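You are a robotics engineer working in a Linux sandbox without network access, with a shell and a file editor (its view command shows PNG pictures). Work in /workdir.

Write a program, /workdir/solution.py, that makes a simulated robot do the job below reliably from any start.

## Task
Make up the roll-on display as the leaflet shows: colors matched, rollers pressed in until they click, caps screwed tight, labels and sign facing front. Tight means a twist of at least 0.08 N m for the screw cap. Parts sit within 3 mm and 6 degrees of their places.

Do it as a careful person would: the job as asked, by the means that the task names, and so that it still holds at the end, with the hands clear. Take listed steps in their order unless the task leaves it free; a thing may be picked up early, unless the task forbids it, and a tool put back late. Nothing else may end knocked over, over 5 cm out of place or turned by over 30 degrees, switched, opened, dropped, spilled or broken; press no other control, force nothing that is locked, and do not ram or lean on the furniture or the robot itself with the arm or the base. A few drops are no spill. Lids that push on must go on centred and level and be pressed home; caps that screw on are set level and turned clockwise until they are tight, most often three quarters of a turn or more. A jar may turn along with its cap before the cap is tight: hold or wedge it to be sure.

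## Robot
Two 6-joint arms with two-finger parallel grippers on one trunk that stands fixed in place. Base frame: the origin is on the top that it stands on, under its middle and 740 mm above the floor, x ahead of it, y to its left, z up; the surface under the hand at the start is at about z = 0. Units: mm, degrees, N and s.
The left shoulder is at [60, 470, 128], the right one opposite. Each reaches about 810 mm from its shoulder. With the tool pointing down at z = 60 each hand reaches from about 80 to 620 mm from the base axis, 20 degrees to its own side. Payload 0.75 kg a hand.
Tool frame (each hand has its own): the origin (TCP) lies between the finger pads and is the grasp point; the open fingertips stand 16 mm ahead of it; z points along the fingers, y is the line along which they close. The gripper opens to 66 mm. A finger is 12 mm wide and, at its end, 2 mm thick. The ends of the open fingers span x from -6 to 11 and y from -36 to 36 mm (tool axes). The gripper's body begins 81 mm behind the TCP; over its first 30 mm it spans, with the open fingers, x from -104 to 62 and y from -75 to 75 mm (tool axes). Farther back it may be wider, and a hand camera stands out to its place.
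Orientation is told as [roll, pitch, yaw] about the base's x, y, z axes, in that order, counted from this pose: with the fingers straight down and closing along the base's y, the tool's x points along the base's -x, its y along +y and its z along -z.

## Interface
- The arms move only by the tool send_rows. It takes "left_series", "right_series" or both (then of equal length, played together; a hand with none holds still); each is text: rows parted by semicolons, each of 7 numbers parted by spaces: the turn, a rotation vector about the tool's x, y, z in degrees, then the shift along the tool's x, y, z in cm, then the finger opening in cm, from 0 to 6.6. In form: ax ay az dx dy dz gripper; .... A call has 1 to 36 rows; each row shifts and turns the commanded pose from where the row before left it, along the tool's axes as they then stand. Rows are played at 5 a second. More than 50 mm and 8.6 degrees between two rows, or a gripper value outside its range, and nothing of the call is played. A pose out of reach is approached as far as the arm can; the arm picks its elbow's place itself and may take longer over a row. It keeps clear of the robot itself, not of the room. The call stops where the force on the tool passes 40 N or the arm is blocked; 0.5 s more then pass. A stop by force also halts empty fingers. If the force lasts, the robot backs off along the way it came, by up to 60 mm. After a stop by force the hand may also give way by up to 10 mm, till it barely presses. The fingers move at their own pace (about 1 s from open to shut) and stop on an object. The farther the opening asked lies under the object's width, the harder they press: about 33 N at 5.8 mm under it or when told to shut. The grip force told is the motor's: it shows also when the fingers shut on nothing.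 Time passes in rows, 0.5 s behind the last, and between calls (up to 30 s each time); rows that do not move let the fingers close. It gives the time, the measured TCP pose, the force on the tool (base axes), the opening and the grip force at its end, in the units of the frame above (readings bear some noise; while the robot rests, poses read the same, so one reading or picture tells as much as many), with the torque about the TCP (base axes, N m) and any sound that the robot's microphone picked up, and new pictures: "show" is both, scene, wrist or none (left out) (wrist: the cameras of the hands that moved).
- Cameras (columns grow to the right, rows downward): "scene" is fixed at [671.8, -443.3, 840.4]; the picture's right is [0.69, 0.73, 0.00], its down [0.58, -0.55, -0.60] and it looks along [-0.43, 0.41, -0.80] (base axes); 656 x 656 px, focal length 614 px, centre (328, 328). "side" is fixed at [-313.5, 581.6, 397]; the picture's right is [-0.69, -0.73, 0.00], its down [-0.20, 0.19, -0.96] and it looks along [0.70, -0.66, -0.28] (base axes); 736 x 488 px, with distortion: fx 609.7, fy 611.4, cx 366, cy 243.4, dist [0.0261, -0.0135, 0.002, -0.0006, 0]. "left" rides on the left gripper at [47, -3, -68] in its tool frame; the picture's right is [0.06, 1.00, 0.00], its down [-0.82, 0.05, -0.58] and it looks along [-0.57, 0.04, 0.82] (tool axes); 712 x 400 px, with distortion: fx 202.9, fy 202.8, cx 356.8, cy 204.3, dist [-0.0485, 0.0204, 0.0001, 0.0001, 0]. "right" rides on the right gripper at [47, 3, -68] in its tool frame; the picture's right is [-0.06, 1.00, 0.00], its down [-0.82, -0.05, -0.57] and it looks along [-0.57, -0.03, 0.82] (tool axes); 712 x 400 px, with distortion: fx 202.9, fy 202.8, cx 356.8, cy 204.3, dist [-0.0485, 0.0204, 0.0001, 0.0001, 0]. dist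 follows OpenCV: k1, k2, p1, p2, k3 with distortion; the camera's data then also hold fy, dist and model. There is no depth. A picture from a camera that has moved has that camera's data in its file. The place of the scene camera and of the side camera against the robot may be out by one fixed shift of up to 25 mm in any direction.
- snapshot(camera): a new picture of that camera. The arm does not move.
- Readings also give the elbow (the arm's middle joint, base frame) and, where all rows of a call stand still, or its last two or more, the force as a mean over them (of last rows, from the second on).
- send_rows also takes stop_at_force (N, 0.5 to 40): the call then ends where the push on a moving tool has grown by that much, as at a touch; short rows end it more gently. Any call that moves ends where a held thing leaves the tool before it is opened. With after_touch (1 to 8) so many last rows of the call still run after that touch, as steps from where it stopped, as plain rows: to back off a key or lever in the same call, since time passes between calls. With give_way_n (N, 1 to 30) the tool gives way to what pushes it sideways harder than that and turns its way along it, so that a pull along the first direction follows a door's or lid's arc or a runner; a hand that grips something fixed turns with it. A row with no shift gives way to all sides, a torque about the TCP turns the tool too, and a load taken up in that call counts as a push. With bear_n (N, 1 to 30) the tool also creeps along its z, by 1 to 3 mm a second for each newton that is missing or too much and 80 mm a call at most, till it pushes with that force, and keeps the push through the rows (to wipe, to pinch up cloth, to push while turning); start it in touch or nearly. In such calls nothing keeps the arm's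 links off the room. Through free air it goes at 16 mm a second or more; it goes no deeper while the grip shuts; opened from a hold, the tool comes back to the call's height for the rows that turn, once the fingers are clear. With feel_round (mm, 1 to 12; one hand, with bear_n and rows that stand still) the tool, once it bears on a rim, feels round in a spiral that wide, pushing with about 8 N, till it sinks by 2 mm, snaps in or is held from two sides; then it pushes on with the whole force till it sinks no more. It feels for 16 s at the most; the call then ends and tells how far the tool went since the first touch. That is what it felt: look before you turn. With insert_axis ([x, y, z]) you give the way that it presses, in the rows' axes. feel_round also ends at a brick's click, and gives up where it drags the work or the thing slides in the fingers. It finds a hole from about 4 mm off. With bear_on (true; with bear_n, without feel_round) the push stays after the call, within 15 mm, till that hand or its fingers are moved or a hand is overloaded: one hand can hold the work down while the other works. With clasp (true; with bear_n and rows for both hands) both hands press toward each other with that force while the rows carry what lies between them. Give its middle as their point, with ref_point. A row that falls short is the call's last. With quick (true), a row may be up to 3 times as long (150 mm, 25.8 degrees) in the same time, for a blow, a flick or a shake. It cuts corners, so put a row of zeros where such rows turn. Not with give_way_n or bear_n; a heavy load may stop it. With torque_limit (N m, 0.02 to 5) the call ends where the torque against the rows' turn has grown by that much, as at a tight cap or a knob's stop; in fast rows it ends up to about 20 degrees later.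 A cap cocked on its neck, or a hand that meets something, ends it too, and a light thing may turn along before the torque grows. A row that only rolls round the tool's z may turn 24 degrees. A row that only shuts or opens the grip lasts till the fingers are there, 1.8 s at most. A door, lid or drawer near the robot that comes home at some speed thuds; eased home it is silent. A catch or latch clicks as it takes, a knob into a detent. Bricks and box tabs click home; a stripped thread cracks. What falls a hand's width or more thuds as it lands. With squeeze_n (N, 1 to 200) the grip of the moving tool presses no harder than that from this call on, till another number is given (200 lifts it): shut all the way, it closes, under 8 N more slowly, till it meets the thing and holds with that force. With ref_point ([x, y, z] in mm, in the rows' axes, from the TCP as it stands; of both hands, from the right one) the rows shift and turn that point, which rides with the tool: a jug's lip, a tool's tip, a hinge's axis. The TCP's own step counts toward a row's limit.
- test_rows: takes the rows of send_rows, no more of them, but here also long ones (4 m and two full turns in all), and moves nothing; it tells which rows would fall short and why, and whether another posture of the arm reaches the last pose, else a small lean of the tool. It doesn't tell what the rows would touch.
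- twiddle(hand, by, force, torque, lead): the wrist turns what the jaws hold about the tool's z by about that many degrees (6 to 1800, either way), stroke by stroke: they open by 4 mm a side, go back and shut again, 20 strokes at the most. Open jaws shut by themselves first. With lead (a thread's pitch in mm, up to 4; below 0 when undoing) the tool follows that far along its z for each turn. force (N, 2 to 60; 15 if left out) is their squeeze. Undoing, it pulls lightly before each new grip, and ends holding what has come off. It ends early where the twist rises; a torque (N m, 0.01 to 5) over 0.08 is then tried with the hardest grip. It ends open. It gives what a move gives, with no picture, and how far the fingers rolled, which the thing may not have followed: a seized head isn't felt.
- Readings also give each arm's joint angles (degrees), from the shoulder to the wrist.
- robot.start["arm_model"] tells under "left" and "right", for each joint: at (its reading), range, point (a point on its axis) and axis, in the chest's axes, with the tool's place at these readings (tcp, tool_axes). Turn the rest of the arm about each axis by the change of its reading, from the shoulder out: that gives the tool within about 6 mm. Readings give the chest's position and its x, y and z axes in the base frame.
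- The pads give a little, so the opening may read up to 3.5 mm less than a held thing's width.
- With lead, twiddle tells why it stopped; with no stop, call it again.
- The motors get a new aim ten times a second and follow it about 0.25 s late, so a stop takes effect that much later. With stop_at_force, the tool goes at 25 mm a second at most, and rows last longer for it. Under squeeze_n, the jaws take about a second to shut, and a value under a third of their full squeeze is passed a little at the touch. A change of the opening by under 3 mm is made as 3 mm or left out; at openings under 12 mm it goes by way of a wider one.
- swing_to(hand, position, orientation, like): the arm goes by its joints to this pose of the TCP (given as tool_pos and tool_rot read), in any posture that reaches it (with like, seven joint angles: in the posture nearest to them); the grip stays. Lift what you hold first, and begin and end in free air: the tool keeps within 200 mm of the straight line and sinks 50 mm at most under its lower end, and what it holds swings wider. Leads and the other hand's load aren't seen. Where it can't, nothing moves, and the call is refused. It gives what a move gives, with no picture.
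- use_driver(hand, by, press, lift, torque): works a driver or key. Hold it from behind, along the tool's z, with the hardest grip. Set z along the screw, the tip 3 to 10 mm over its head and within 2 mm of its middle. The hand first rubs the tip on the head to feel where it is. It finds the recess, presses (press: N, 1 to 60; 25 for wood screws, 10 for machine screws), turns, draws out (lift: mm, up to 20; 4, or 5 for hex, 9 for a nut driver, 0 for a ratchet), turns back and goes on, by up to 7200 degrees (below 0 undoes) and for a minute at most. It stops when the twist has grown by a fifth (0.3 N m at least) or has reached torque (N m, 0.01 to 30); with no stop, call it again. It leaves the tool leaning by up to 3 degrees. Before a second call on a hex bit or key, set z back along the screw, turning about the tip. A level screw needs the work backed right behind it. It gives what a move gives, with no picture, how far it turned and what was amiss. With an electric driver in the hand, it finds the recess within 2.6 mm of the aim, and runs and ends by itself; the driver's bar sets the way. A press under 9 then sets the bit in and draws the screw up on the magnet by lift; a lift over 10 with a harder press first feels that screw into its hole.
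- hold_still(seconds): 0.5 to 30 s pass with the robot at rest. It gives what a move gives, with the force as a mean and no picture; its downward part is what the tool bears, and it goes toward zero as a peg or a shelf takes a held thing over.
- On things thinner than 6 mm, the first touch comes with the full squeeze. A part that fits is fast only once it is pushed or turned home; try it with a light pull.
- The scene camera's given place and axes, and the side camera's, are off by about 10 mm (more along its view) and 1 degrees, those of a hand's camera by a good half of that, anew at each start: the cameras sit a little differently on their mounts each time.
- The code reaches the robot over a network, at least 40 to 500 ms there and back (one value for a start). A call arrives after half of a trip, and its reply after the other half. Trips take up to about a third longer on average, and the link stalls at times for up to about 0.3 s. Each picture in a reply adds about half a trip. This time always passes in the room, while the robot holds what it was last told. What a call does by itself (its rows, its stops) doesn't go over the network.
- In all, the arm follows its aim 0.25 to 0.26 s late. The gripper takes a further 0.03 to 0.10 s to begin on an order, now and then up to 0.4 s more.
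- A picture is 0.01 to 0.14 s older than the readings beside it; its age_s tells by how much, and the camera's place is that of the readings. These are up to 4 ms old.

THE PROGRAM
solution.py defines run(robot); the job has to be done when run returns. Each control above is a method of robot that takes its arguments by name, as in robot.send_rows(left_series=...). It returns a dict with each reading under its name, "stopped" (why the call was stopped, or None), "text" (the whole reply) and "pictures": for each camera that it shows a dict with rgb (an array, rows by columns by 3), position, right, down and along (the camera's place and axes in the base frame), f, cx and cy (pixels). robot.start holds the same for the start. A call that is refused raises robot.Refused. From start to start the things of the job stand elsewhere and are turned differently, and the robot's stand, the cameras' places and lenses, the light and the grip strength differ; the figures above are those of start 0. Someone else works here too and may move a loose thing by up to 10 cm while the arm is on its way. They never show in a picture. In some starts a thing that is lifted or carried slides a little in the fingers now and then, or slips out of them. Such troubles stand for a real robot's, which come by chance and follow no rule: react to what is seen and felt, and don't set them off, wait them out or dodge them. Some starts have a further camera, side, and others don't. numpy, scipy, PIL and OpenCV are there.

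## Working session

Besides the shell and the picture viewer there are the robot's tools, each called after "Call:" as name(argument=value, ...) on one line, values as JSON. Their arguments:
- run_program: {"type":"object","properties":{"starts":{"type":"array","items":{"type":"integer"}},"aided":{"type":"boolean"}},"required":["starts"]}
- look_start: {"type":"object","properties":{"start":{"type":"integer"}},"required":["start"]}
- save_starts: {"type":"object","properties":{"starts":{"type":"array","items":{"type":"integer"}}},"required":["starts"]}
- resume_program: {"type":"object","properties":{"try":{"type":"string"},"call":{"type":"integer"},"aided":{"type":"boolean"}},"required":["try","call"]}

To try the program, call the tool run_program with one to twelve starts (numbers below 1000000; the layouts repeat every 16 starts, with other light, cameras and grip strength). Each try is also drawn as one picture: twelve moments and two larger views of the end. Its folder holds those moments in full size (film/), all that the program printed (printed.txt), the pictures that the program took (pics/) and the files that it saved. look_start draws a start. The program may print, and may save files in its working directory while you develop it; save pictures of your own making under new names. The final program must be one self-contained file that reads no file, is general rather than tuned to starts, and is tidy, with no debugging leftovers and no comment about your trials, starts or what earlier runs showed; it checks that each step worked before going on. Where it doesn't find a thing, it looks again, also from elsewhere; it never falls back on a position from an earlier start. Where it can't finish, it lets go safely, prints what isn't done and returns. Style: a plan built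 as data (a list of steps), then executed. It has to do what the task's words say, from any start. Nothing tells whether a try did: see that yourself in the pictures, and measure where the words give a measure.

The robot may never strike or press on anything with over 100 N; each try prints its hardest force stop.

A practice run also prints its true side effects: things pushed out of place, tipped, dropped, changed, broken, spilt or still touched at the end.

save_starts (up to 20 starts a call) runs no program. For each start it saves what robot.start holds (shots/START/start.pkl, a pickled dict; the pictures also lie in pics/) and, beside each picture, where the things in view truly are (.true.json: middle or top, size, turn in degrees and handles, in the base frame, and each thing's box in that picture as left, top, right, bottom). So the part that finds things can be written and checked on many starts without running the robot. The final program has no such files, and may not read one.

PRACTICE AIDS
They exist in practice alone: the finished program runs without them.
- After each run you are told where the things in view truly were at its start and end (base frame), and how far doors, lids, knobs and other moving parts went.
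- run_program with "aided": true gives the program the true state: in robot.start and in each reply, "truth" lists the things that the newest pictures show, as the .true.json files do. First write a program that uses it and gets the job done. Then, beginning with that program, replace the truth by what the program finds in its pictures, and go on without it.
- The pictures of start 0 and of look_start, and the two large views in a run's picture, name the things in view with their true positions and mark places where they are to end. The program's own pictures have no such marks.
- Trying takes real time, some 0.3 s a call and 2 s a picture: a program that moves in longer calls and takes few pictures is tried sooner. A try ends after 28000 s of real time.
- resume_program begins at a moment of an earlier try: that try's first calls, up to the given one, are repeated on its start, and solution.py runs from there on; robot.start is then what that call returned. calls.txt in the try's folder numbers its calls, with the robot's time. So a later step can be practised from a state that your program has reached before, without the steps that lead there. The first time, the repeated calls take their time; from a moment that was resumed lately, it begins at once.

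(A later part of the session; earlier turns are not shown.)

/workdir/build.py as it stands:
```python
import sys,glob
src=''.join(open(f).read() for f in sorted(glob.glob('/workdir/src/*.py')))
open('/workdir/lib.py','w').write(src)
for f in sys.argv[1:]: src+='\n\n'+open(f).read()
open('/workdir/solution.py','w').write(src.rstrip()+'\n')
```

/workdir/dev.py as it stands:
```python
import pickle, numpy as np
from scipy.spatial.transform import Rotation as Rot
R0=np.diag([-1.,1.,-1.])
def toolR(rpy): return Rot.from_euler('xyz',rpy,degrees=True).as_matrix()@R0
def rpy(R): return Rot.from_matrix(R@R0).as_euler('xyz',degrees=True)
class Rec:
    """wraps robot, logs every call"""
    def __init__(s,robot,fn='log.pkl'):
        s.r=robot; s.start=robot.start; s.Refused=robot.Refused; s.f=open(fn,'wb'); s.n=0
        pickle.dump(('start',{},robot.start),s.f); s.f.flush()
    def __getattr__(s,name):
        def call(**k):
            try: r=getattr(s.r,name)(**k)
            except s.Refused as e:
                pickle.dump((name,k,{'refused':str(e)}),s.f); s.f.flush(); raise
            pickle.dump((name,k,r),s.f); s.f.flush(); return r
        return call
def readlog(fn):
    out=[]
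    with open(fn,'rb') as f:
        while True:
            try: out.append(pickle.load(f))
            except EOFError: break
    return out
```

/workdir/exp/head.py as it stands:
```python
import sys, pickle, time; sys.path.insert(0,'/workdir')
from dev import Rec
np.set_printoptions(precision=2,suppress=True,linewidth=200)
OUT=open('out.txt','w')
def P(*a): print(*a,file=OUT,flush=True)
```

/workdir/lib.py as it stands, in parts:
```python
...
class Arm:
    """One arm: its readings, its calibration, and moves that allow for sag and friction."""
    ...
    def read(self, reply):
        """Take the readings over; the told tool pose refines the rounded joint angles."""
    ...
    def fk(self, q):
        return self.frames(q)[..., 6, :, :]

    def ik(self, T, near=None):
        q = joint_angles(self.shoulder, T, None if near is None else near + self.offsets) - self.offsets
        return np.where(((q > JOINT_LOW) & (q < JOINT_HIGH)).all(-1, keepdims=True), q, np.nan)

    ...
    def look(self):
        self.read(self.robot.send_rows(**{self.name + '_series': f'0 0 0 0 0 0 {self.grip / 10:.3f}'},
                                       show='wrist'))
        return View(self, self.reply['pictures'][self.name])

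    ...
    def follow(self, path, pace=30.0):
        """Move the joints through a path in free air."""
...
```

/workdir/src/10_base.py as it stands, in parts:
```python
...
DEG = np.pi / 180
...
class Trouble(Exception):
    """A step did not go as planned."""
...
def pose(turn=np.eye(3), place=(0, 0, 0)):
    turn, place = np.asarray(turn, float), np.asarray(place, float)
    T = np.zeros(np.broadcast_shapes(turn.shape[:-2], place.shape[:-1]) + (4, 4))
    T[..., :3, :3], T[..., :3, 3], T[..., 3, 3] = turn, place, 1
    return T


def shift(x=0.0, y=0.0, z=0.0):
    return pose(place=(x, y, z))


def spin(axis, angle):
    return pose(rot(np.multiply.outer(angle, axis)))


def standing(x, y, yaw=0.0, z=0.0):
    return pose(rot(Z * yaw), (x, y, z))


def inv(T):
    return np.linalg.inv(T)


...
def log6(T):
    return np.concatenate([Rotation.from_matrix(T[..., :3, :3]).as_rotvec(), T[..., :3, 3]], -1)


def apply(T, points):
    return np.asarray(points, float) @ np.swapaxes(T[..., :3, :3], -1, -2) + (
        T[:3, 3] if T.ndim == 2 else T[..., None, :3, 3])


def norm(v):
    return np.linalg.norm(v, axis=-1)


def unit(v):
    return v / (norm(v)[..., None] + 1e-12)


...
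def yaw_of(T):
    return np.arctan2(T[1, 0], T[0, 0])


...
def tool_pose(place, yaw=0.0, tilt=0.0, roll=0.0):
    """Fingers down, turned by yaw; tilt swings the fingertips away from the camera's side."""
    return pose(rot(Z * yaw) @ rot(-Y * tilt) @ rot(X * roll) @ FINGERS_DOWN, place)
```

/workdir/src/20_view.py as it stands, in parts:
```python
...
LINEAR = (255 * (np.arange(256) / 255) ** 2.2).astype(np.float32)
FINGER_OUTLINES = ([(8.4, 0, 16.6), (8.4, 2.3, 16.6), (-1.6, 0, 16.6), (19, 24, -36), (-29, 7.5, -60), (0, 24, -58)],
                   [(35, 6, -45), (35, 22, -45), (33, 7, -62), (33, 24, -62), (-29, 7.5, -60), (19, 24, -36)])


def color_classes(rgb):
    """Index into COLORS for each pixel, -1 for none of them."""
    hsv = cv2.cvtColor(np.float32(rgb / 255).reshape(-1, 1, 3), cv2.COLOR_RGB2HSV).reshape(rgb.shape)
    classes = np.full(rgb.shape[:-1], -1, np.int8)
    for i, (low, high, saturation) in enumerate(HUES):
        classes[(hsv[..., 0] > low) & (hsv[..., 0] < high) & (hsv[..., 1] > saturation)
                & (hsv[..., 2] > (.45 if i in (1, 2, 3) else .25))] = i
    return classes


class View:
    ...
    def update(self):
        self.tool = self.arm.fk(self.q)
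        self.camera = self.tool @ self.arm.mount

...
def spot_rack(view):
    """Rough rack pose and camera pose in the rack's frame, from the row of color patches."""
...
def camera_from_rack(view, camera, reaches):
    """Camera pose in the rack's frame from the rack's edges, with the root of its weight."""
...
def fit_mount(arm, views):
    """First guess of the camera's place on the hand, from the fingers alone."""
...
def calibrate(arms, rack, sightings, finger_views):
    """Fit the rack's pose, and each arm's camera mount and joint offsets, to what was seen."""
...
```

View /workdir/v/m1.png

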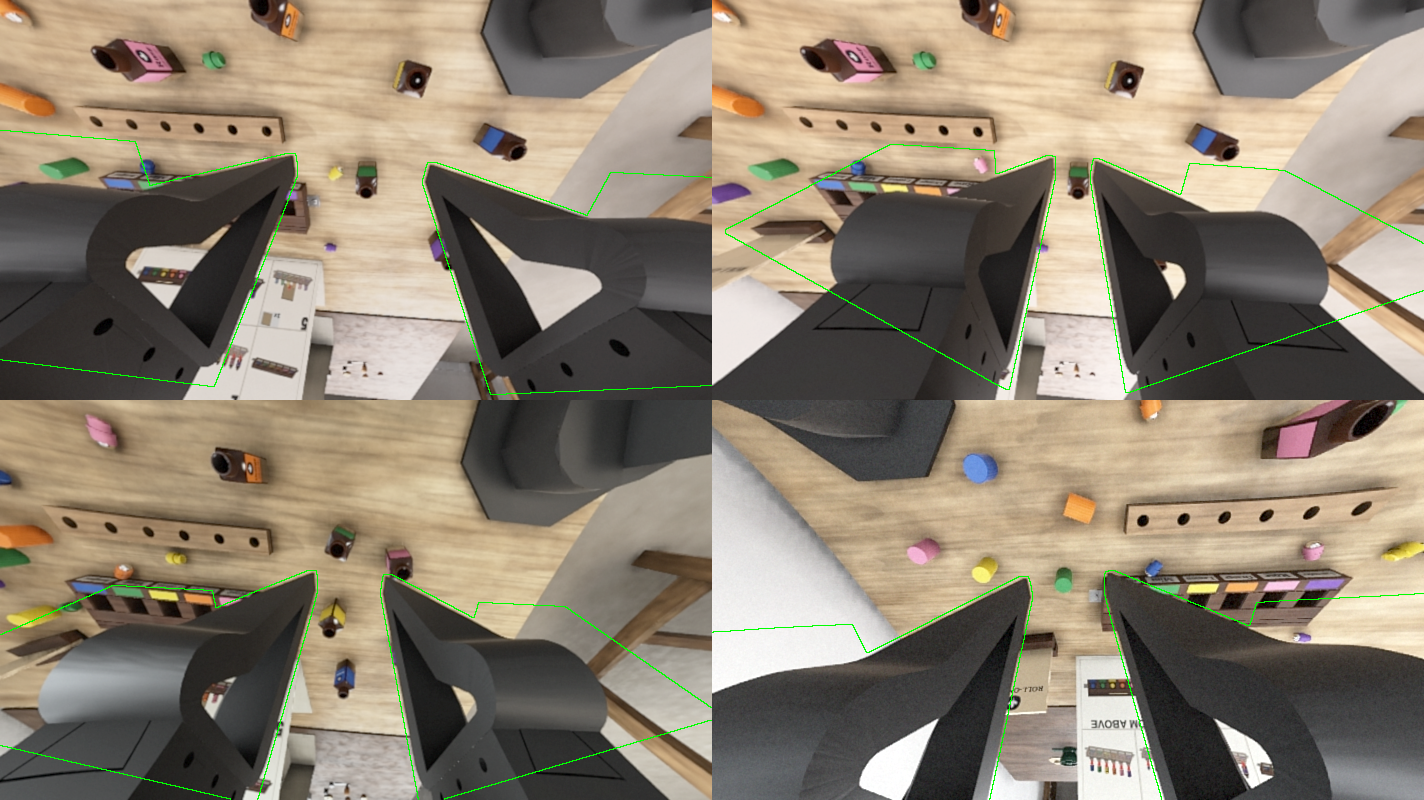

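View /workdir/v/m2.png

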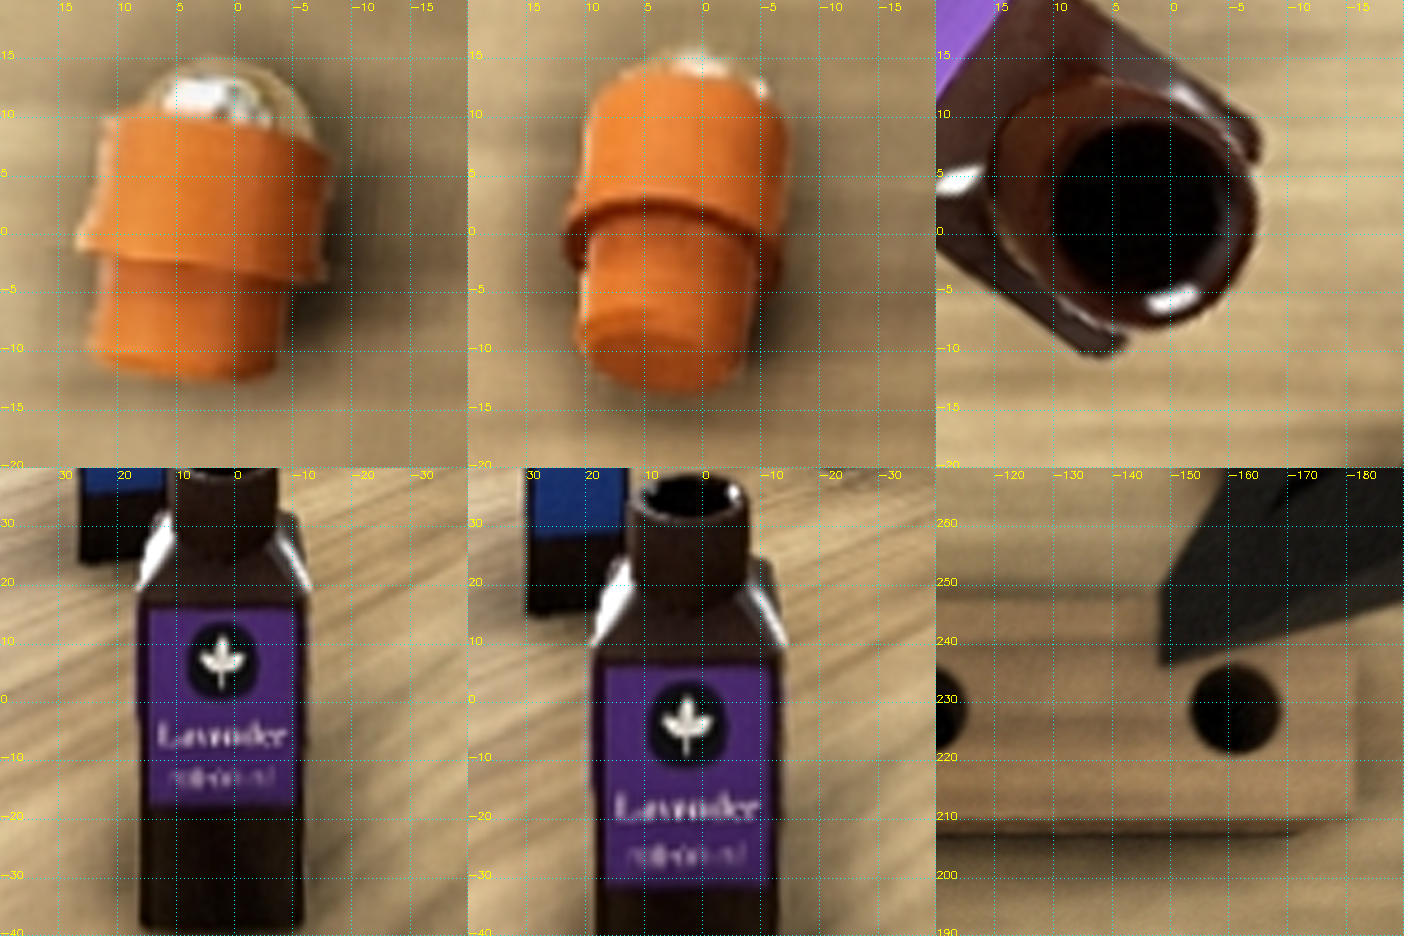

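```bash
cd /workdir; python3 - <<'E'
s=open('src/20_view.py').read()
a=s.index("FINGER_OUTLINES = "); b=s.index("\n\ndef color_classes")
s=s[:a]+'''FINGER_OUTLINES = (
    [(8.4, 0, 16.6), (8.4, 2.3, 16.6), (-1.6, 0, 16.6), (19, 24, -36), (-29, 7.5, -60), (0, 24, -58)],
    [(31, 6.5, -45), (31, 22, -45), (32, 7, -56), (32, 24, -56), (-29, 7.5, -60), (19, 24, -36),
     (-29, 9, -85), (28, 24, -80)])
'''+s[b:]
open('src/20_view.py','w').write(s)
E
cat > src/50_room.py <<'E'

# ---------------------------------------------------------------------------- clearance

def block(T, low, high, rounding=0.0):
    """An obstacle: a box in a frame, its upright edges rounded."""
    return T @ pose(place=np.add(low, high) / 2), np.subtract(high, low) / 2, rounding


def hand_balls(opening):
    """Balls (x, y, z, radius) that cover the hand; those of its body include a margin."""
    slices = ((15, -2, 8.5, 1.3, 1.3), (9, -4.3, 9.8, 3, 2.4), (2, -6.8, 11.2, 4.8, 3.5),
              (-8, -10.5, 13.3, 7.5, 5.2), (-21, -15, 16, 11, 7.5), (-36, -22, 27, 14, 11),
              (-52, -29, 36, 15, 14), (-70, -30, 37, 17, 16))
    fingers = [(x, s * (opening / 2 + y), z, r) for z, low, high, y, r in slices
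               for x in np.linspace(low + r, high - r, 3) for s in (1, -1)]
    body = [(x, y, -96, 22) for x in (-30, -4, 21, 47) for y in (-60, -30, 0, 30, 60)]
    return np.array(fingers + body + [(47, 0, -73, 18), (-77, 0, -108, 35), (-50, 0, -125, 35),
                                      (0, 0, -140, 45), (0, 0, -200, 50)], float)


def clearance(balls, obstacles):
    """Least gap between the obstacles and each set of balls."""
    flat = balls.reshape(-1, 4)
    gaps = np.full(len(flat), 60.0)
    for T, half, rounding in obstacles:
        local = np.abs((flat[:, :3] - T[:3, 3]) @ T[:3, :3]) - half
        near = np.flatnonzero((local[:, 0] < 110) & (local[:, 1] < 110) & (local[:, 2] < 110))
        level, upright = local[near, :2] + rounding, local[near, 2]
        level = norm(np.maximum(level, 0)) + np.minimum(level.max(1), 0) - rounding
        gap = np.hypot(np.maximum(level, 0), np.maximum(upright, 0)) + np.minimum(np.maximum(level, upright), 0)
        gaps[near] = np.minimum(gaps[near], gap - flat[near, 3])
    return gaps.reshape(balls.shape[:-1]).min(-1)


def carried(T, balls):
    places = apply(T, balls[:, :3])
    return np.concatenate([places, np.broadcast_to(balls[:, 3:], places.shape[:-1] + (1,))], -1)


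def arm_clearance(arm, q, opening, obstacles, load=None):
    """Least gap of arm, hand and load (balls in the tool's frame) for each set of joint angles."""
    frames = arm.frames(q)
    hand = carried(frames[..., 6, :, :], hand_balls(opening) if load is None
                   else np.vstack([hand_balls(opening), load]))
    links = np.concatenate([
        carried(frames[..., 1, :, :], np.array([(0, 0, 200, 55), (0, 0, 300, 60.0)])),
        carried(frames[..., 2, :, :], np.array([(0, 0, z, 50.0) for z in (0, 80, 160, 240)]))], -2)
    base = [block(standing(*arm.shoulder[:2]), (-105, -105, -50), (105, 105, 22), 55),
            block(standing(*arm.shoulder[:2]), (-68, -68, 0), (68, 68, 190), 40)]
    return np.minimum(clearance(hand, obstacles + base), clearance(links, obstacles))


def find_route(arm, goal, obstacles, load=None, wanted=18.0):
    """Joint path to a goal: direct where that is clear, else the shortest by lifted waypoints."""
    def gaps(q):
        return arm_clearance(arm, q, max(arm.grip, arm.opening), obstacles, load)

    def lifted(q, height):
        return arm.ik(shift(z=height) @ arm.fk(q), q)

    def clear(points):
        path = np.vstack([np.linspace(a, b, int(np.abs(b - a).max() / (2.5 * DEG)) + 2)
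                          for a, b in zip(points, points[1:])])
        places = arm.fk(path)[:, :3, 3]
        needed = np.minimum(wanted, np.minimum(ends[0] - 1 + .15 * norm(places - places[0]),
                                               ends[1] - 1 + .15 * norm(places - places[-1])))
        return (gaps(path) >= needed).all()

    start, ends = arm.q, gaps(np.array([arm.q, goal]))
    middle = (start + goal) / 2
    starts, goals = ([[]] + [[lifted(q, h)] for h in (35, 80, 140)] for q in (start, goal))
    middles = [[]] + [[np.r_[middle[0], lean * DEG, bend * DEG, middle[3:]]]
                      for lean, bend in ((15, 65), (5, 90), (-10, 100), (-10, 75), (0, 115))]
    routes = [np.array([start, *a, *b, *c, goal]) for a in starts for b in middles for c in goals]
    routes = [r for r in routes if not np.isnan(r).any()]
    for route in sorted(routes, key=lambda r: norm(np.diff(r, axis=0) * [2, 2, 2, .5, .7, .3]).sum()):
        if clear(route):
            return list(route[1:])
    raise Trouble(f'no clear way for the {arm.name} arm')

E
cat > exp/e2.py <<'E'
def room(rack=None):
    I=np.eye(4); x=470 if rack is None else rack[0,3]+155
    return [block(I,(-500,-900,-100),(900,900,0)),block(I,(-500,-900,0),(900,-615,900)),block(I,(-70,-55,0),(55,55,900),50),
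      block(standing(x,0)@spin(Y,20*DEG),(0,-350,0),(60,280,340)),block(I,(40,-130,0),(600,520,80)),block(I,(320,-490,0),(600,-180,150))]
def go(a,T,rack=None):
    obs=room(rack)
    for k in range(12):
        q=a.ik(T)
        if not np.isnan(q).any(): break
        T=T.copy(); T[:3,3]+=15*unit((a.shoulder-T[:3,3])*[1,1,0])
    else: P('unreach',T[:3,3]); return False
    c=arm_clearance(a,q,66,obs)
    if c<3: P('tight',a.name,T[:3,3],c,q/DEG); return False
    a.follow(find_route(a,q,obs)); return True
def park(a): go(a,tool_pose((300,450*a.side,270)))
def setup(robot):
    arms=[Arm(robot,n) for n in('left','right')]; views=[]; fv=[]; sight=[]; rack=None
    for a in arms: park(a)
    for a in arms:
        s=a.side; own=[]
        for x,y,t,g in ((410,380,12,25),(280,380,0,45),(140,210,-10,66),(150,40,-10,66),(280,130,0,66),(410,130,12,66)):
            a.grip=g
            if go(a,tool_pose((x,y*s,235),0,t*DEG)): own.append(a.look())
        fit_mount(a,own); fv+=own; views+=own
        for v in own:
            v.update(); f=spot_rack(v)
            c=f and camera_from_rack(v,f[1],(8,4,2.5,2))
            if c: sight.append((v,*c)); rack=f[0]
        P(a.name,log6(inv(a.nominal_mount)@a.mount),len(sight),rack[:2,3])
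        for (x,y,z,yaw,t,r) in ((0,90,150,0,0,0),(-10,80,160,-70,0,0),(-70,40,170,0,30,0),(-40,90,170,-60,30,0),(-120,40,140,-45,50,0),(-20,150,180,-20,0,-25),(-20,100,170,0,0,20),(-30,130,170,170,-15,0)):
            if not go(a,tool_pose((rack[0,3]+x,y*s+max(0,rack[1,3]*s)*s,z),yaw*s*DEG,t*DEG,r*s*DEG),rack): continue
            v=a.look(); views.append(v); f=spot_rack(v)
            c=f and camera_from_rack(v,f[1],(8,4,2.5,2))
            if c: sight.append((v,*c))
            else: P(a.name,'no rack',x,y,bool(f))
        park(a)
    t=time.time(); rack=calibrate(arms,rack,sight,fv); P('cal',time.time()-t,len(sight),rack[:3,3],yaw_of(rack)/DEG)
    for a in arms: p=log6(inv(a.nominal_mount)@a.mount); P(p[:3]/DEG,p[3:],a.offsets/DEG,a.trim/DEG)
    for v in views: v.update()
    e=np.array([log6(inv(rack@c)@v.camera) for v,c,w in sight]); P('rms',e[:,:3].std(0)/DEG,e[:,3:].std(0))
    return arms,rack,views
def dump(fn,arms,rack,views,extra=None):
    pickle.dump(dict(rack=rack,arms={a.name:(a.mount,a.offsets) for a in arms},extra=extra,views=[dict(arm=v.arm.name,q=v.q,opening=v.opening,rgb=v.rgb,f=v.focal[0],fy=v.focal[1],cx=v.centre[0]+.5,cy=v.centre[1]+.5,dist=v.distortion,tag=getattr(v,'tag',None)) for v in views]),open(fn,'wb'))
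E
cat > exp/r2.py <<'E'
def run(robot):
    t=time.time(); arms,rack,views=setup(robot); dump('data.pkl',arms,rack,views); P('wall',time.time()-t)
E
python3 build.py exp/head.py exp/e2.py exp/r2.py
```

```text
(no output)
```

Call:
run_program(starts=[9])

```text
start 9: the program ran to its end; ended at 125 s after 58 calls; force stops 0; side effects: none; picture: runs/011_start9/film.png
truly, at the start (base frame, mm): lavender oil bottle middle [368.0, 170.0, 38.0], turned 71.0 degrees; rose oil bottle middle [531.0, 152.0, 38.0], turned -140.0 degrees; orange oil bottle middle [275.0, 135.0, 38.0], turned 63.0 degrees; lemon oil bottle middle [498.0, 296.0, 38.0], turned -148.0 degrees; mint oil bottle middle [460.0, 424.0, 38.0], turned -20.0 degrees; juniper oil bottle middle [301.0, 271.0, 38.0], turned 112.0 degrees; wooden sign middle [524.0, -414.0, 76.0], turned -65.0 degrees; roller plug middle [202.0, 185.0, 9.0], turned 148.0 degrees; screw cap middle [247.0, -269.0, 17.0], turned -85.0 degrees; roller plug middle [396.0, 62.0, 22.0], turned 177.0 degrees; screw cap middle [218.0, -466.0, 17.0], turned -103.0 degrees; roller plug middle [476.0, 21.0, 9.0], turned 47.0 degrees; screw cap middle [309.0, -297.0, 14.0], turned 23.0 degrees; roller plug middle [340.0, -150.0, 9.0], turned -87.0 degrees; screw cap middle [414.0, -398.0, 14.0], turned 101.0 degrees; roller plug middle [183.0, -159.0, 9.0], turned 32.0 degrees
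truly, at the end (base frame, mm): lavender oil bottle middle [368.0, 170.0, 38.0], turned 71.0 degrees; rose oil bottle middle [531.0, 152.0, 38.0], turned -140.0 degrees; orange oil bottle middle [275.0, 135.0, 38.0], turned 63.0 degrees; lemon oil bottle middle [498.0, 296.0, 38.0], turned -148.0 degrees; mint oil bottle middle [460.0, 424.0, 38.0], turned -20.0 degrees; juniper oil bottle middle [301.0, 271.0, 38.0], turned 112.0 degrees; wooden sign middle [524.0, -414.0, 76.0], turned -65.0 degrees; roller plug middle [202.0, 185.0, 9.0], turned 148.0 degrees; screw cap middle [247.0, -269.0, 17.0], turned -85.0 degrees; roller plug middle [396.0, 62.0, 22.0], turned 177.0 degrees; screw cap middle [218.0, -466.0, 17.0], turned -103.0 degrees; roller plug middle [476.0, 21.0, 9.0], turned 47.0 degrees; screw cap middle [309.0, -297.0, 14.0], turned 23.0 degrees; roller plug middle [340.0, -150.0, 9.0], turned -87.0 degrees; screw cap middle [414.0, -398.0, 14.0], turned 101.0 degrees; roller plug middle [183.0, -159.0, 9.0], turned 32.0 degrees
```

```bash
cd /workdir; cat runs/011*/out.txt
```

```text
left [ -0.01   0.01  -0.01   3.74   3.41 -13.65] 4 [411.75 -77.73]
right [-0.01 -0.   -0.    3.37  6.54 -9.53] 17 [397.68 -63.21]
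tight right [ 397.68 -153.21  150.  ] -11.4 [43.17 21.45 75.38  0.   83.17 43.17]
tight right [ 377.68 -213.21  180.  ] 0.6095768167443338 [27.12  6.86 94.23 25.5  76.96  1.7 ]
cal 0.09071993827819824 23 [400.94 -85.42   0.  ] -0.7454807209546347
[-0.9   0.2  -0.35] [  4.19   3.34 -13.62] [-1.76  0.52 -0.73  2.29 -2.13  5.06] [-0.03  0.12  0.01  0.07 -0.03  0.02]
[-0.55 -0.21 -0.05] [ 3.45  6.6  -9.61] [ 0.26  0.38 -0.27 -2.63  1.43 -2.29] [ 0.01 -0.02  0.14 -0.07 -0.04  0.07]
rms [0.18 0.12 0.12] [0.41 1.01 1.12]
wall 37.90642023086548
```

Call:
run_program(starts=[1,3,4,5,7,12,13,14])

```text
start 1: the program ran to its end; ended at 131 s after 60 calls; force stops 0; side effects: none; picture: runs/012_start1/film.png
truly, at the start (base frame, mm): lavender oil bottle middle [146.0, 16.0, 38.0], turned -143.0 degrees; rose oil bottle middle [161.0, -52.0, 38.0], turned 178.0 degrees; orange oil bottle middle [513.0, 311.0, 38.0], turned -150.0 degrees; lemon oil bottle middle [289.0, 254.0, 38.0], turned -146.0 degrees; mint oil bottle middle [353.0, 264.0, 38.0], turned 153.0 degrees; juniper oil bottle middle [289.0, 396.0, 38.0], turned 120.0 degrees; wooden sign middle [521.0, -329.0, 76.0], turned -101.0 degrees; roller plug middle [423.0, 195.0, 9.0], turned -91.0 degrees; screw cap middle [180.0, -251.0, 17.0], turned -101.0 degrees; roller plug middle [428.0, -269.0, 9.0], turned -7.0 degrees; screw cap middle [173.0, -314.0, 17.0], turned -107.0 degrees; roller plug middle [448.0, -167.0, 9.0], turned 113.0 degrees; screw cap middle [229.0, -283.0, 14.0], turned 91.0 degrees; roller plug middle [329.0, 205.0, 9.0], turned 165.0 degrees; screw cap middle [201.0, -418.0, 17.0], turned -102.0 degrees; roller plug middle [295.0, 150.0, 9.0], turned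 -179.0 degrees
truly, at the end (base frame, mm): lavender oil bottle middle [146.0, 16.0, 38.0], turned -143.0 degrees; rose oil bottle middle [161.0, -52.0, 38.0], turned 178.0 degrees; orange oil bottle middle [513.0, 311.0, 38.0], turned -150.0 degrees; lemon oil bottle middle [289.0, 254.0, 38.0], turned -146.0 degrees; mint oil bottle middle [353.0, 264.0, 38.0], turned 153.0 degrees; juniper oil bottle middle [289.0, 396.0, 38.0], turned 120.0 degrees; wooden sign middle [521.0, -329.0, 76.0], turned -101.0 degrees; roller plug middle [423.0, 195.0, 9.0], turned -91.0 degrees; screw cap middle [180.0, -251.0, 17.0], turned -101.0 degrees; roller plug middle [428.0, -269.0, 9.0], turned -7.0 degrees; screw cap middle [173.0, -314.0, 17.0], turned -107.0 degrees; roller plug middle [448.0, -167.0, 9.0], turned 113.0 degrees; screw cap middle [229.0, -283.0, 14.0], turned 91.0 degrees; roller plug middle [329.0, 205.0, 9.0], turned 165.0 degrees; screw cap middle [201.0, -418.0, 17.0], turned -102.0 degrees; roller plug middle [295.0, 150.0, 9.0], turned -179.0 degrees

start 3: the program ran to its end; ended at 111 s after 54 calls; force stops 0; side effects: none; picture: runs/012_start3/film.png
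truly, at the start (base frame, mm): lavender oil bottle middle [137.0, 1.0, 38.0], turned 15.0 degrees; rose oil bottle middle [483.0, 165.0, 38.0], turned -24.0 degrees; orange oil bottle middle [428.0, 215.0, 38.0], turned -106.0 degrees; lemon oil bottle middle [493.0, 96.0, 38.0], turned -73.0 degrees; mint oil bottle middle [139.0, 137.0, 38.0], turned -99.0 degrees; juniper oil bottle middle [95.0, 229.0, 38.0], turned -100.0 degrees; wooden sign middle [451.0, -341.0, 76.0], turned -94.0 degrees; roller plug middle [162.0, -76.0, 9.0], turned -64.0 degrees; screw cap middle [327.0, -303.0, 17.0], turned -91.0 degrees; roller plug middle [562.0, -331.0, 9.0], turned 1.0 degrees; screw cap middle [209.0, -483.0, 14.0], turned 71.0 degrees; roller plug middle [495.0, -3.0, 9.0], turned -46.0 degrees; screw cap middle [206.0, -246.0, 14.0], turned 46.0 degrees; roller plug middle [331.0, -138.0, 9.0], turned 4.0 degrees; screw cap middle [386.0, -508.0, 17.0], turned -58.0 degrees; roller plug middle [427.0, 136.0, 9.0], turned 58.0 degrees
truly, at the end (base frame, mm): lavender oil bottle middle [137.0, 1.0, 38.0], turned 15.0 degrees; rose oil bottle middle [483.0, 165.0, 38.0], turned -24.0 degrees; orange oil bottle middle [428.0, 215.0, 38.0], turned -106.0 degrees; lemon oil bottle middle [493.0, 96.0, 38.0], turned -73.0 degrees; mint oil bottle middle [139.0, 137.0, 38.0], turned -99.0 degrees; juniper oil bottle middle [95.0, 229.0, 38.0], turned -100.0 degrees; wooden sign middle [451.0, -341.0, 76.0], turned -94.0 degrees; roller plug middle [162.0, -76.0, 9.0], turned -64.0 degrees; screw cap middle [327.0, -303.0, 17.0], turned -91.0 degrees; roller plug middle [562.0, -331.0, 9.0], turned 1.0 degrees; screw cap middle [209.0, -483.0, 14.0], turned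 71.0 degrees; roller plug middle [495.0, -3.0, 9.0], turned -46.0 degrees; screw cap middle [206.0, -246.0, 14.0], turned 46.0 degrees; roller plug middle [331.0, -138.0, 9.0], turned 4.0 degrees; screw cap middle [386.0, -508.0, 17.0], turned -58.0 degrees; roller plug middle [427.0, 136.0, 9.0], turned 58.0 degrees

start 4: the program ran to its end; ended at 139 s after 60 calls; force stops 0; side effects: none; picture: runs/012_start4/film.png
truly, at the start (base frame, mm): lavender oil bottle middle [314.0, 280.0, 38.0], turned 109.0 degrees; rose oil bottle middle [98.0, -91.0, 38.0], turned 149.0 degrees; orange oil bottle middle [388.0, -105.0, 38.0], turned 3.0 degrees; lemon oil bottle middle [161.0, 305.0, 38.0], turned -116.0 degrees; mint oil bottle middle [146.0, 226.0, 38.0], turned -155.0 degrees; juniper oil bottle middle [237.0, 321.0, 38.0], turned 92.0 degrees; wooden sign middle [359.0, -338.0, 76.0], turned -129.0 degrees; roller plug middle [248.0, -122.0, 9.0], turned 84.0 degrees; screw cap middle [381.0, -447.0, 17.0], turned -109.0 degrees; roller plug middle [246.0, -69.0, 9.0], turned -135.0 degrees; screw cap middle [213.0, -526.0, 17.0], turned -116.0 degrees; roller plug middle [191.0, 143.0, 9.0], turned -140.0 degrees; screw cap middle [157.0, -342.0, 14.0], turned 155.0 degrees; roller plug middle [30.0, 248.0, 9.0], turned 7.0 degrees; screw cap middle [304.0, -502.0, 17.0], turned -124.0 degrees; roller plug middle [90.0, 62.0, 9.0], turned 26.0 degrees
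truly, at the end (base frame, mm): lavender oil bottle middle [314.0, 280.0, 38.0], turned 109.0 degrees; rose oil bottle middle [98.0, -91.0, 38.0], turned 149.0 degrees; orange oil bottle middle [388.0, -105.0, 38.0], turned 3.0 degrees; lemon oil bottle middle [161.0, 305.0, 38.0], turned -116.0 degrees; mint oil bottle middle [146.0, 226.0, 38.0], turned -155.0 degrees; juniper oil bottle middle [237.0, 321.0, 38.0], turned 92.0 degrees; wooden sign middle [359.0, -338.0, 76.0], turned -129.0 degrees; roller plug middle [248.0, -122.0, 9.0], turned 84.0 degrees; screw cap middle [381.0, -447.0, 17.0], turned -109.0 degrees; roller plug middle [246.0, -69.0, 9.0], turned -135.0 degrees; screw cap middle [213.0, -526.0, 17.0], turned -116.0 degrees; roller plug middle [191.0, 143.0, 9.0], turned -140.0 degrees; screw cap middle [157.0, -342.0, 14.0], turned 155.0 degrees; roller plug middle [30.0, 248.0, 9.0], turned 7.0 degrees; screw cap middle [304.0, -502.0, 17.0], turned -124.0 degrees; roller plug middle [90.0, 62.0, 9.0], turned 26.0 degrees

start 5: the program ran to its end; ended at 100 s after 52 calls; force stops 0; side effects: none; picture: runs/012_start5/film.png
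truly, at the start (base frame, mm): lavender oil bottle middle [204.0, 78.0, 38.0], turned -11.0 degrees; rose oil bottle middle [203.0, 228.0, 38.0], turned 74.0 degrees; orange oil bottle middle [428.0, 121.0, 38.0], turned -172.0 degrees; lemon oil bottle middle [492.0, 171.0, 38.0], turned -51.0 degrees; mint oil bottle middle [408.0, 229.0, 38.0], turned -115.0 degrees; juniper oil bottle middle [188.0, 171.0, 38.0], turned -7.0 degrees; wooden sign middle [442.0, -399.0, 76.0], turned -115.0 degrees; roller plug middle [296.0, 245.0, 9.0], turned 155.0 degrees; screw cap middle [232.0, -387.0, 17.0], turned -84.0 degrees; roller plug middle [495.0, -227.0, 9.0], turned -176.0 degrees; screw cap middle [196.0, -439.0, 14.0], turned -72.0 degrees; roller plug middle [326.0, -193.0, 9.0], turned -47.0 degrees; screw cap middle [205.0, -267.0, 17.0], turned -72.0 degrees; roller plug middle [334.0, 91.0, 9.0], turned 164.0 degrees; screw cap middle [373.0, -499.0, 17.0], turned -84.0 degrees; roller plug middle [159.0, -316.0, 9.0], turned 152.0 degrees
truly, at the end (base frame, mm): lavender oil bottle middle [204.0, 78.0, 38.0], turned -11.0 degrees; rose oil bottle middle [203.0, 228.0, 38.0], turned 74.0 degrees; orange oil bottle middle [428.0, 121.0, 38.0], turned -172.0 degrees; lemon oil bottle middle [492.0, 171.0, 38.0], turned -51.0 degrees; mint oil bottle middle [408.0, 229.0, 38.0], turned -115.0 degrees; juniper oil bottle middle [188.0, 171.0, 38.0], turned -7.0 degrees; wooden sign middle [442.0, -399.0, 76.0], turned -115.0 degrees; roller plug middle [296.0, 245.0, 9.0], turned 155.0 degrees; screw cap middle [232.0, -387.0, 17.0], turned -84.0 degrees; roller plug middle [495.0, -227.0, 9.0], turned -176.0 degrees; screw cap middle [196.0, -439.0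, 14.0], turned -72.0 degrees; roller plug middle [326.0, -193.0, 9.0], turned -47.0 degrees; screw cap middle [205.0, -267.0, 17.0], turned -72.0 degrees; roller plug middle [334.0, 91.0, 9.0], turned 164.0 degrees; screw cap middle [373.0, -499.0, 17.0], turned -84.0 degrees; roller plug middle [159.0, -316.0, 9.0], turned 152.0 degrees

start 7: the program crashed; ended at 24 s after 16 calls; force stops 0; side effects: none; picture: runs/012_start7/film.png
truly, at the start (base frame, mm): lavender oil bottle middle [330.0, -80.0, 38.0], turned 103.0 degrees; rose oil bottle middle [471.0, 169.0, 38.0], turned -56.0 degrees; orange oil bottle middle [549.0, 172.0, 38.0], turned 124.0 degrees; lemon oil bottle middle [528.0, 40.0, 38.0], turned 18.0 degrees; mint oil bottle middle [337.0, 19.0, 38.0], turned 53.0 degrees; juniper oil bottle middle [227.0, 341.0, 38.0], turned 102.0 degrees; wooden sign middle [487.0, -402.0, 76.0], turned -73.0 degrees; roller plug middle [192.0, -22.0, 9.0], turned 167.0 degrees; screw cap middle [345.0, -401.0, 17.0], turned -76.0 degrees; roller plug middle [323.0, -226.0, 9.0], turned 167.0 degrees; screw cap middle [197.0, -450.0, 17.0], turned -73.0 degrees; roller plug middle [496.0, -14.0, 9.0], turned -57.0 degrees; screw cap middle [308.0, -310.0, 14.0], turned 59.0 degrees; roller plug middle [325.0, 198.0, 9.0], turned -145.0 degrees; screw cap middle [268.0, -501.0, 14.0], turned -64.0 degrees; roller plug middle [333.0, -132.0, 9.0], turned -178.0 degrees
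truly, at the end (base frame, mm): lavender oil bottle middle [330.0, -80.0, 38.0], turned 103.0 degrees; rose oil bottle middle [471.0, 169.0, 38.0], turned -56.0 degrees; orange oil bottle middle [549.0, 172.0, 38.0], turned 124.0 degrees; lemon oil bottle middle [528.0, 40.0, 38.0], turned 18.0 degrees; mint oil bottle middle [337.0, 19.0, 38.0], turned 53.0 degrees; juniper oil bottle middle [227.0, 341.0, 38.0], turned 102.0 degrees; wooden sign middle [487.0, -402.0, 76.0], turned -73.0 degrees; roller plug middle [192.0, -22.0, 9.0], turned 167.0 degrees; screw cap middle [345.0, -401.0, 17.0], turned -76.0 degrees; roller plug middle [323.0, -226.0, 9.0], turned 167.0 degrees; screw cap middle [197.0, -450.0, 17.0], turned -73.0 degrees; roller plug middle [496.0, -14.0, 9.0], turned -57.0 degrees; screw cap middle [308.0, -310.0, 14.0], turned 59.0 degrees; roller plug middle [325.0, 198.0, 9.0], turned -145.0 degrees; screw cap middle [268.0, -501.0, 14.0], turned -64.0 degrees; roller plug middle [333.0, -132.0, 9.0], turned -178.0 degrees
Traceback (most recent call last):
  File "solution.py", line 697, in run
    t=time.time(); arms,rack,views=setup(robot); dump('data.pkl',arms,rack,views); P('wall',time.time()-t)
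                                   ~~~~~^^^^^^^
  File "solution.py", line 679, in setup
    P(a.name,log6(inv(a.nominal_mount)@a.mount),len(sight),rack[:2,3])
                                                           ~~~~^^^^^^
TypeError: 'NoneType' object is not subscriptable

start 12: the program ran to its end; ended at 141 s after 60 calls; force stops 0; side effects: none; picture: runs/012_start12/film.png
truly, at the start (base frame, mm): lavender oil bottle middle [204.0, 365.0, 38.0], turned -112.0 degrees; rose oil bottle middle [441.0, 210.0, 38.0], turned -92.0 degrees; orange oil bottle middle [511.0, 253.0, 38.0], turned -8.0 degrees; lemon oil bottle middle [368.0, 368.0, 38.0], turned 45.0 degrees; mint oil bottle middle [279.0, 479.0, 38.0], turned -180.0 degrees; juniper oil bottle middle [345.0, 458.0, 38.0], turned -2.0 degrees; wooden sign middle [453.0, -320.0, 76.0], turned -91.0 degrees; roller plug middle [328.0, 33.0, 9.0], turned 158.0 degrees; screw cap middle [325.0, -366.0, 17.0], turned -83.0 degrees; roller plug middle [378.0, 163.0, 9.0], turned -130.0 degrees; screw cap middle [185.0, -423.0, 17.0], turned -65.0 degrees; roller plug middle [304.0, -213.0, 9.0], turned -177.0 degrees; screw cap middle [186.0, -256.0, 14.0], turned -47.0 degrees; roller plug middle [323.0, 221.0, 9.0], turned -136.0 degrees; screw cap middle [268.0, -319.0, 17.0], turned -74.0 degrees; roller plug middle [565.0, 170.0, 9.0], turned 45.0 degrees
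truly, at the end (base frame, mm): lavender oil bottle middle [204.0, 365.0, 38.0], turned -112.0 degrees; rose oil bottle middle [441.0, 210.0, 38.0], turned -92.0 degrees; orange oil bottle middle [511.0, 253.0, 38.0], turned -8.0 degrees; lemon oil bottle middle [368.0, 368.0, 38.0], turned 45.0 degrees; mint oil bottle middle [279.0, 479.0, 38.0], turned -180.0 degrees; juniper oil bottle middle [345.0, 458.0, 38.0], turned -2.0 degrees; wooden sign middle [453.0, -320.0, 76.0], turned -91.0 degrees; roller plug middle [328.0, 33.0, 9.0], turned 158.0 degrees; screw cap middle [325.0, -366.0, 17.0], turned -83.0 degrees; roller plug middle [378.0, 163.0, 9.0], turned -130.0 degrees; screw cap middle [185.0, -423.0, 17.0], turned -65.0 degrees; roller plug middle [304.0, -213.0, 9.0], turned -177.0 degrees; screw cap middle [186.0, -256.0, 14.0], turned -47.0 degrees; roller plug middle [323.0, 221.0, 9.0], turned -136.0 degrees; screw cap middle [268.0, -319.0, 17.0], turned -74.0 degrees; roller plug middle [565.0, 170.0, 9.0], turned 45.0 degrees

start 13: the program ran to its end; ended at 93 s after 48 calls; force stops 0; side effects: none; picture: runs/012_start13/film.png
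truly, at the start (base frame, mm): lavender oil bottle middle [506.0, 293.0, 38.0], turned 30.0 degrees; rose oil bottle middle [190.0, 347.0, 38.0], turned 12.0 degrees; orange oil bottle middle [401.0, 211.0, 38.0], turned 51.0 degrees; lemon oil bottle middle [340.0, -37.0, 38.0], turned 35.0 degrees; mint oil bottle middle [482.0, 76.0, 38.0], turned 64.0 degrees; juniper oil bottle middle [158.0, 154.0, 38.0], turned -167.0 degrees; wooden sign middle [489.0, -419.0, 76.0], turned -76.0 degrees; roller plug middle [170.0, 24.0, 9.0], turned 21.0 degrees; screw cap middle [467.0, -318.0, 14.0], turned 45.0 degrees; roller plug middle [273.0, 109.0, 9.0], turned -163.0 degrees; screw cap middle [227.0, -424.0, 17.0], turned -77.0 degrees; roller plug middle [251.0, 171.0, 9.0], turned 66.0 degrees; screw cap middle [195.0, -332.0, 14.0], turned -92.0 degrees; roller plug middle [514.0, -67.0, 9.0], turned 19.0 degrees; screw cap middle [409.0, -424.0, 14.0], turned -55.0 degrees; roller plug middle [195.0, -236.0, 9.0], turned 165.0 degrees
truly, at the end (base frame, mm): lavender oil bottle middle [506.0, 293.0, 38.0], turned 30.0 degrees; rose oil bottle middle [190.0, 347.0, 38.0], turned 12.0 degrees; orange oil bottle middle [401.0, 211.0, 38.0], turned 51.0 degrees; lemon oil bottle middle [340.0, -37.0, 38.0], turned 35.0 degrees; mint oil bottle middle [482.0, 76.0, 38.0], turned 64.0 degrees; juniper oil bottle middle [158.0, 154.0, 38.0], turned -167.0 degrees; wooden sign middle [489.0, -419.0, 76.0], turned -76.0 degrees; roller plug middle [170.0, 24.0, 9.0], turned 21.0 degrees; screw cap middle [467.0, -318.0, 14.0], turned 45.0 degrees; roller plug middle [273.0, 109.0, 9.0], turned -163.0 degrees; screw cap middle [227.0, -424.0, 17.0], turned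 -77.0 degrees; roller plug middle [251.0, 171.0, 9.0], turned 66.0 degrees; screw cap middle [195.0, -332.0, 14.0], turned -92.0 degrees; roller plug middle [514.0, -67.0, 9.0], turned 19.0 degrees; screw cap middle [409.0, -424.0, 14.0], turned -55.0 degrees; roller plug middle [195.0, -236.0, 9.0], turned 165.0 degrees

start 14: the program ran to its end; ended at 106 s after 54 calls; force stops 0; side effects: none; picture: runs/012_start14/film.png
truly, at the start (base frame, mm): lavender oil bottle middle [326.0, 238.0, 38.0], turned 74.0 degrees; rose oil bottle middle [311.0, 326.0, 38.0], turned -36.0 degrees; orange oil bottle middle [392.0, 230.0, 38.0], turned 75.0 degrees; lemon oil bottle middle [524.0, 177.0, 38.0], turned 34.0 degrees; mint oil bottle middle [524.0, 362.0, 38.0], turned 32.0 degrees; juniper oil bottle middle [501.0, 57.0, 38.0], turned -33.0 degrees; wooden sign middle [514.0, -385.0, 76.0], turned -101.0 degrees; roller plug middle [441.0, -273.0, 9.0], turned -74.0 degrees; screw cap middle [433.0, -407.0, 17.0], turned -88.0 degrees; roller plug middle [165.0, -137.0, 9.0], turned 148.0 degrees; screw cap middle [220.0, -450.0, 14.0], turned -145.0 degrees; roller plug middle [479.0, -32.0, 9.0], turned 89.0 degrees; screw cap middle [382.0, -391.0, 14.0], turned 153.0 degrees; roller plug middle [329.0, 4.0, 9.0], turned 19.0 degrees; screw cap middle [422.0, -520.0, 17.0], turned -118.0 degrees; roller plug middle [476.0, -90.0, 9.0], turned -43.0 degrees
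truly, at the end (base frame, mm): lavender oil bottle middle [326.0, 238.0, 38.0], turned 74.0 degrees; rose oil bottle middle [311.0, 326.0, 38.0], turned -36.0 degrees; orange oil bottle middle [392.0, 230.0, 38.0], turned 75.0 degrees; lemon oil bottle middle [524.0, 177.0, 38.0], turned 34.0 degrees; mint oil bottle middle [524.0, 362.0, 38.0], turned 32.0 degrees; juniper oil bottle middle [501.0, 57.0, 38.0], turned -33.0 degrees; wooden sign middle [514.0, -385.0, 76.0], turned -101.0 degrees; roller plug middle [441.0, -273.0, 9.0], turned -74.0 degrees; screw cap middle [433.0, -407.0, 17.0], turned -88.0 degrees; roller plug middle [165.0, -137.0, 9.0], turned 148.0 degrees; screw cap middle [220.0, -450.0, 14.0], turned -145.0 degrees; roller plug middle [479.0, -32.0, 9.0], turned 89.0 degrees; screw cap middle [382.0, -391.0, 14.0], turned 153.0 degrees; roller plug middle [329.0, 4.0, 9.0], turned 19.0 degrees; screw cap middle [422.0, -520.0, 17.0], turned -118.0 degrees; roller plug middle [476.0, -90.0, 9.0], turned -43.0 degrees
```

```bash
cd /workdir; for d in runs/012*; do echo $d; grep -v "^left \[\|^right \[" $d/out.txt | cut -c1-150; done
```

```text
runs/012_start1
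left no rack -40 90 False
left no rack -20 100 False
tight right [ 332.21 -187.74  180.  ] 0.6095768167443054 [ 33.98   2.03 100.42  25.42  72.84   7.38]
cal 0.11280274391174316 18 [352.35 -28.26   0.  ] 0.13627448480856222
[-0.14  0.07 -0.3 ] [ -5.87   0.57 -10.89] [ 0.55 -0.11  0.56 -0.41 -0.41 -2.06] [ 0.02  0.05 -0.11  0.01  0.15  0.11]
[-0.15 -0.31  0.17] [-5.31 -0.5  -0.55] [-0.44 -0.12  0.14  1.63 -1.03  1.46] [ 0.13  0.07  0.   -0.05  0.06  0.1 ]
rms [0.16 0.26 0.1 ] [0.81 1.   1.63]
wall 44.65331792831421
runs/012_start12
tight right [ 367.29 -185.68  180.  ] 0.6095768167441917 [31.38  7.67 93.15 25.35 75.4   5.71]
cal 0.1313936710357666 23 [405.15 -31.32   0.  ] 0.19367220128325205
[0.24 0.09 0.3 ] [  4.92  -2.71 -12.4 ] [ 0.6  -0.02 -0.43 -1.85 -0.54 -2.97] [ 0.01  0.12 -0.09 -0.02  0.09 -0.02]
[-0.12 -0.43 -0.14] [-2.62  1.24  7.05] [ 0.84  0.23 -0.06 -2.34 -1.68  1.54] [-0.03  0.09  0.02 -0.07 -0.02  0.02]
rms [0.18 0.15 0.1 ] [0.59 0.93 1.02]
wall 45.91702580451965
runs/012_start13
left no rack -40 90 False
left no rack -120 40 False
left no rack -20 150 True
left no rack -20 100 False
tight right [ 405.8  -198.34  150.  ] -16.300000000000058 [38.15 16.79 82.47  0.   80.74 38.15]
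tight right [ 395.8  -188.34  160.  ] -6.299999999999886 [ 39.99  16.21  81.4    0.    82.4  -30.01]
tight right [ 335.8  -148.34  170.  ] 2.109618943233511 [ 61.32   3.49 102.14 -29.69  62.33  72.56]
tight right [ 365.8  -198.34  170.  ] 2.1096189432334826 [ 35.89  -5.7  113.04  16.47  46.07 -32.78]
tight right [ 285.8  -148.34  140.  ] 2.3646714279751864 [ 61.15 -12.46 135.92 -58.48  14.47  68.2 ]
tight right [ 385.8  -258.34  180.  ] 0.6095768167441917 [20.46  4.87 96.83 25.48 79.22 -4.59]
tight right [ 385.8  -208.34  170.  ] -2.536798527530993 [ 45.37  21.42  73.9  -14.08  98.93  44.92]
cal 0.09776139259338379 11 [408.71 -77.33   0.  ] 0.018948356128698402
[ 0.15  0.31 -0.46] [ 2.19 -4.94  4.67] [-0.19 -0.85  1.14  1.21 -3.11 -2.46] [-0.06  0.1  -0.1   0.07  0.15 -0.09]
[-0.54  0.23 -0.24] [-8.92 -6.52  4.37] [-1.11 -0.55  0.43  3.33 -2.95  3.27] [-0.03 -0.02 -0.03  0.03 -0.   -0.03]
rms [0.14 0.13 0.08] [0.69 0.71 1.14]
wall 33.94831657409668
runs/012_start14
tight right [ 396.11 -169.98  150.  ] -16.3 [41.75 18.92 79.27  0.   81.81 41.75]
tight right [ 386.11 -159.98  160.  ] -1.1503642200933353 [ 43.55  18.54  77.92   0.    83.54 -26.45]
tight right [ 356.11 -169.98  170.  ] 2.1096189432332837 [ 40.94  -3.87 110.99  13.34  45.04 -26.18]
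tight right [ 376.11 -229.98  180.  ] 0.6095768167443054 [24.98  5.24 96.35 25.56 77.41 -0.46]
cal 0.09332776069641113 19 [399.33 -77.56   0.  ] 0.3460039625934208
[-0.4   0.64 -0.09] [ 0.71 -4.99  2.43] [-1.16  0.65 -0.64  3.62  0.98 -1.5 ] [0.05 0.03 0.01 0.09 0.13 0.07]
[ 0.26 -0.45  0.05] [ -3.06   4.67 -13.48] [ 0.97  0.32 -0.2  -1.49 -0.5   0.71] [ 0.02 -0.    0.1  -0.07 -0.11  0.03]
rms [0.22 0.09 0.16] [0.45 1.19 0.52]
wall 37.99640202522278
runs/012_start3
left no rack -10 80 False
left no rack -40 90 False
left no rack -20 150 False
left no rack -30 130 False
tight right [ 409.23 -181.04  150.  ] -16.299999999999944 [39.61 19.47 78.44  0.   82.1  39.61]
tight right [ 399.23 -171.04  160.  ] -6.3000000000001135 [ 41.39  18.99  77.24   0.    83.77 -28.61]
tight right [ 369.23 -181.04  170.  ] 2.109618943233426 [ 37.98  -3.31 110.35  15.15  45.81 -29.99]
tight right [ 389.23 -241.04  180.  ] 0.6095768167442486 [22.68  6.63 94.54 25.49 78.76 -2.35]
cal 0.10687947273254395 15 [401.05 -77.51   0.  ] -0.02325076360805881
[-0.13  0.41 -0.64] [-2.04 -1.5  -2.8 ] [ 0.24 -0.55  1.19 -0.07 -1.15  3.45] [-0.02 -0.11  0.21  0.03 -0.04 -0.08]
[-0.1  -0.13 -0.04] [-2.71  6.55  2.6 ] [-1.01 -0.55  0.53  3.15 -0.94 -1.22] [-0.02 -0.02 -0.03  0.06  0.1  -0.02]
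rms [0.26 0.11 0.13] [0.54 1.13 0.62]
wall 40.98017859458923
runs/012_start4
left no rack -40 90 False
left no rack -20 150 False
tight right [ 310.56 -164.93  150.  ] 2.644217331276934 [50.6   8.3  94.51  0.   77.19 50.6 ]
cal 0.10744643211364746 19 [299.34 -81.06   0.  ] -0.6633843564443317
[-0.41  0.36 -0.03] [-0.25 -4.68 -4.52] [-0.79 -0.44  0.07  0.6  -1.35  3.65] [-0.03  0.07  0.1   0.   -0.05 -0.12]
[ 0.25  0.1  -0.08] [4.87 6.58 5.96] [-1.27 -0.36 -0.02  2.06  1.78 -0.83] [ 0.02  0.02  0.07 -0.02  0.03  0.06]
rms [0.33 0.2  0.17] [0.92 1.53 0.87]
wall 46.96096086502075
runs/012_start5
tight right [ 413.75 -188.23  150.  ] -16.3 [38.54 19.26 78.75  0.   81.99 38.54]
tight right [ 403.75 -178.23  160.  ] -6.300000000000057 [ 40.32  18.73  77.63   0.    83.64 -29.68]
tight right [ 373.75 -188.23  170.  ] 2.1096189432334826 [ 36.51  -3.44 110.51  16.04  46.17 -31.89]
tight right [ 293.75 -138.23  140.  ] -0.07102009852552538 [ 60.68 -10.08 133.54 -57.95  14.14  67.38]
tight right [ 393.75 -248.23  180.  ] 0.6095768167444191 [21.45  6.9  94.17 25.46 79.36 -3.43]
cal 0.0969393253326416 21 [403.22 -76.3    0.  ] 0.3552565313673129
[-0.17  0.12 -0.12] [ -5.98   0.43 -13.72] [ 0.3  -0.1   0.07  0.58  0.43  4.06] [0.01 0.01 0.05 0.04 0.03 0.03]
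[ 0.14 -0.01 -0.31] [ 8.62  1.94 -6.13] [-1.36 -0.41 -0.    4.56 -1.04 -0.82] [-0.06  0.11 -0.09  0.    0.05 -0.11]
rms [0.24 0.18 0.11] [1.12 0.95 1.26]
wall 36.98508596420288
runs/012_start7
```

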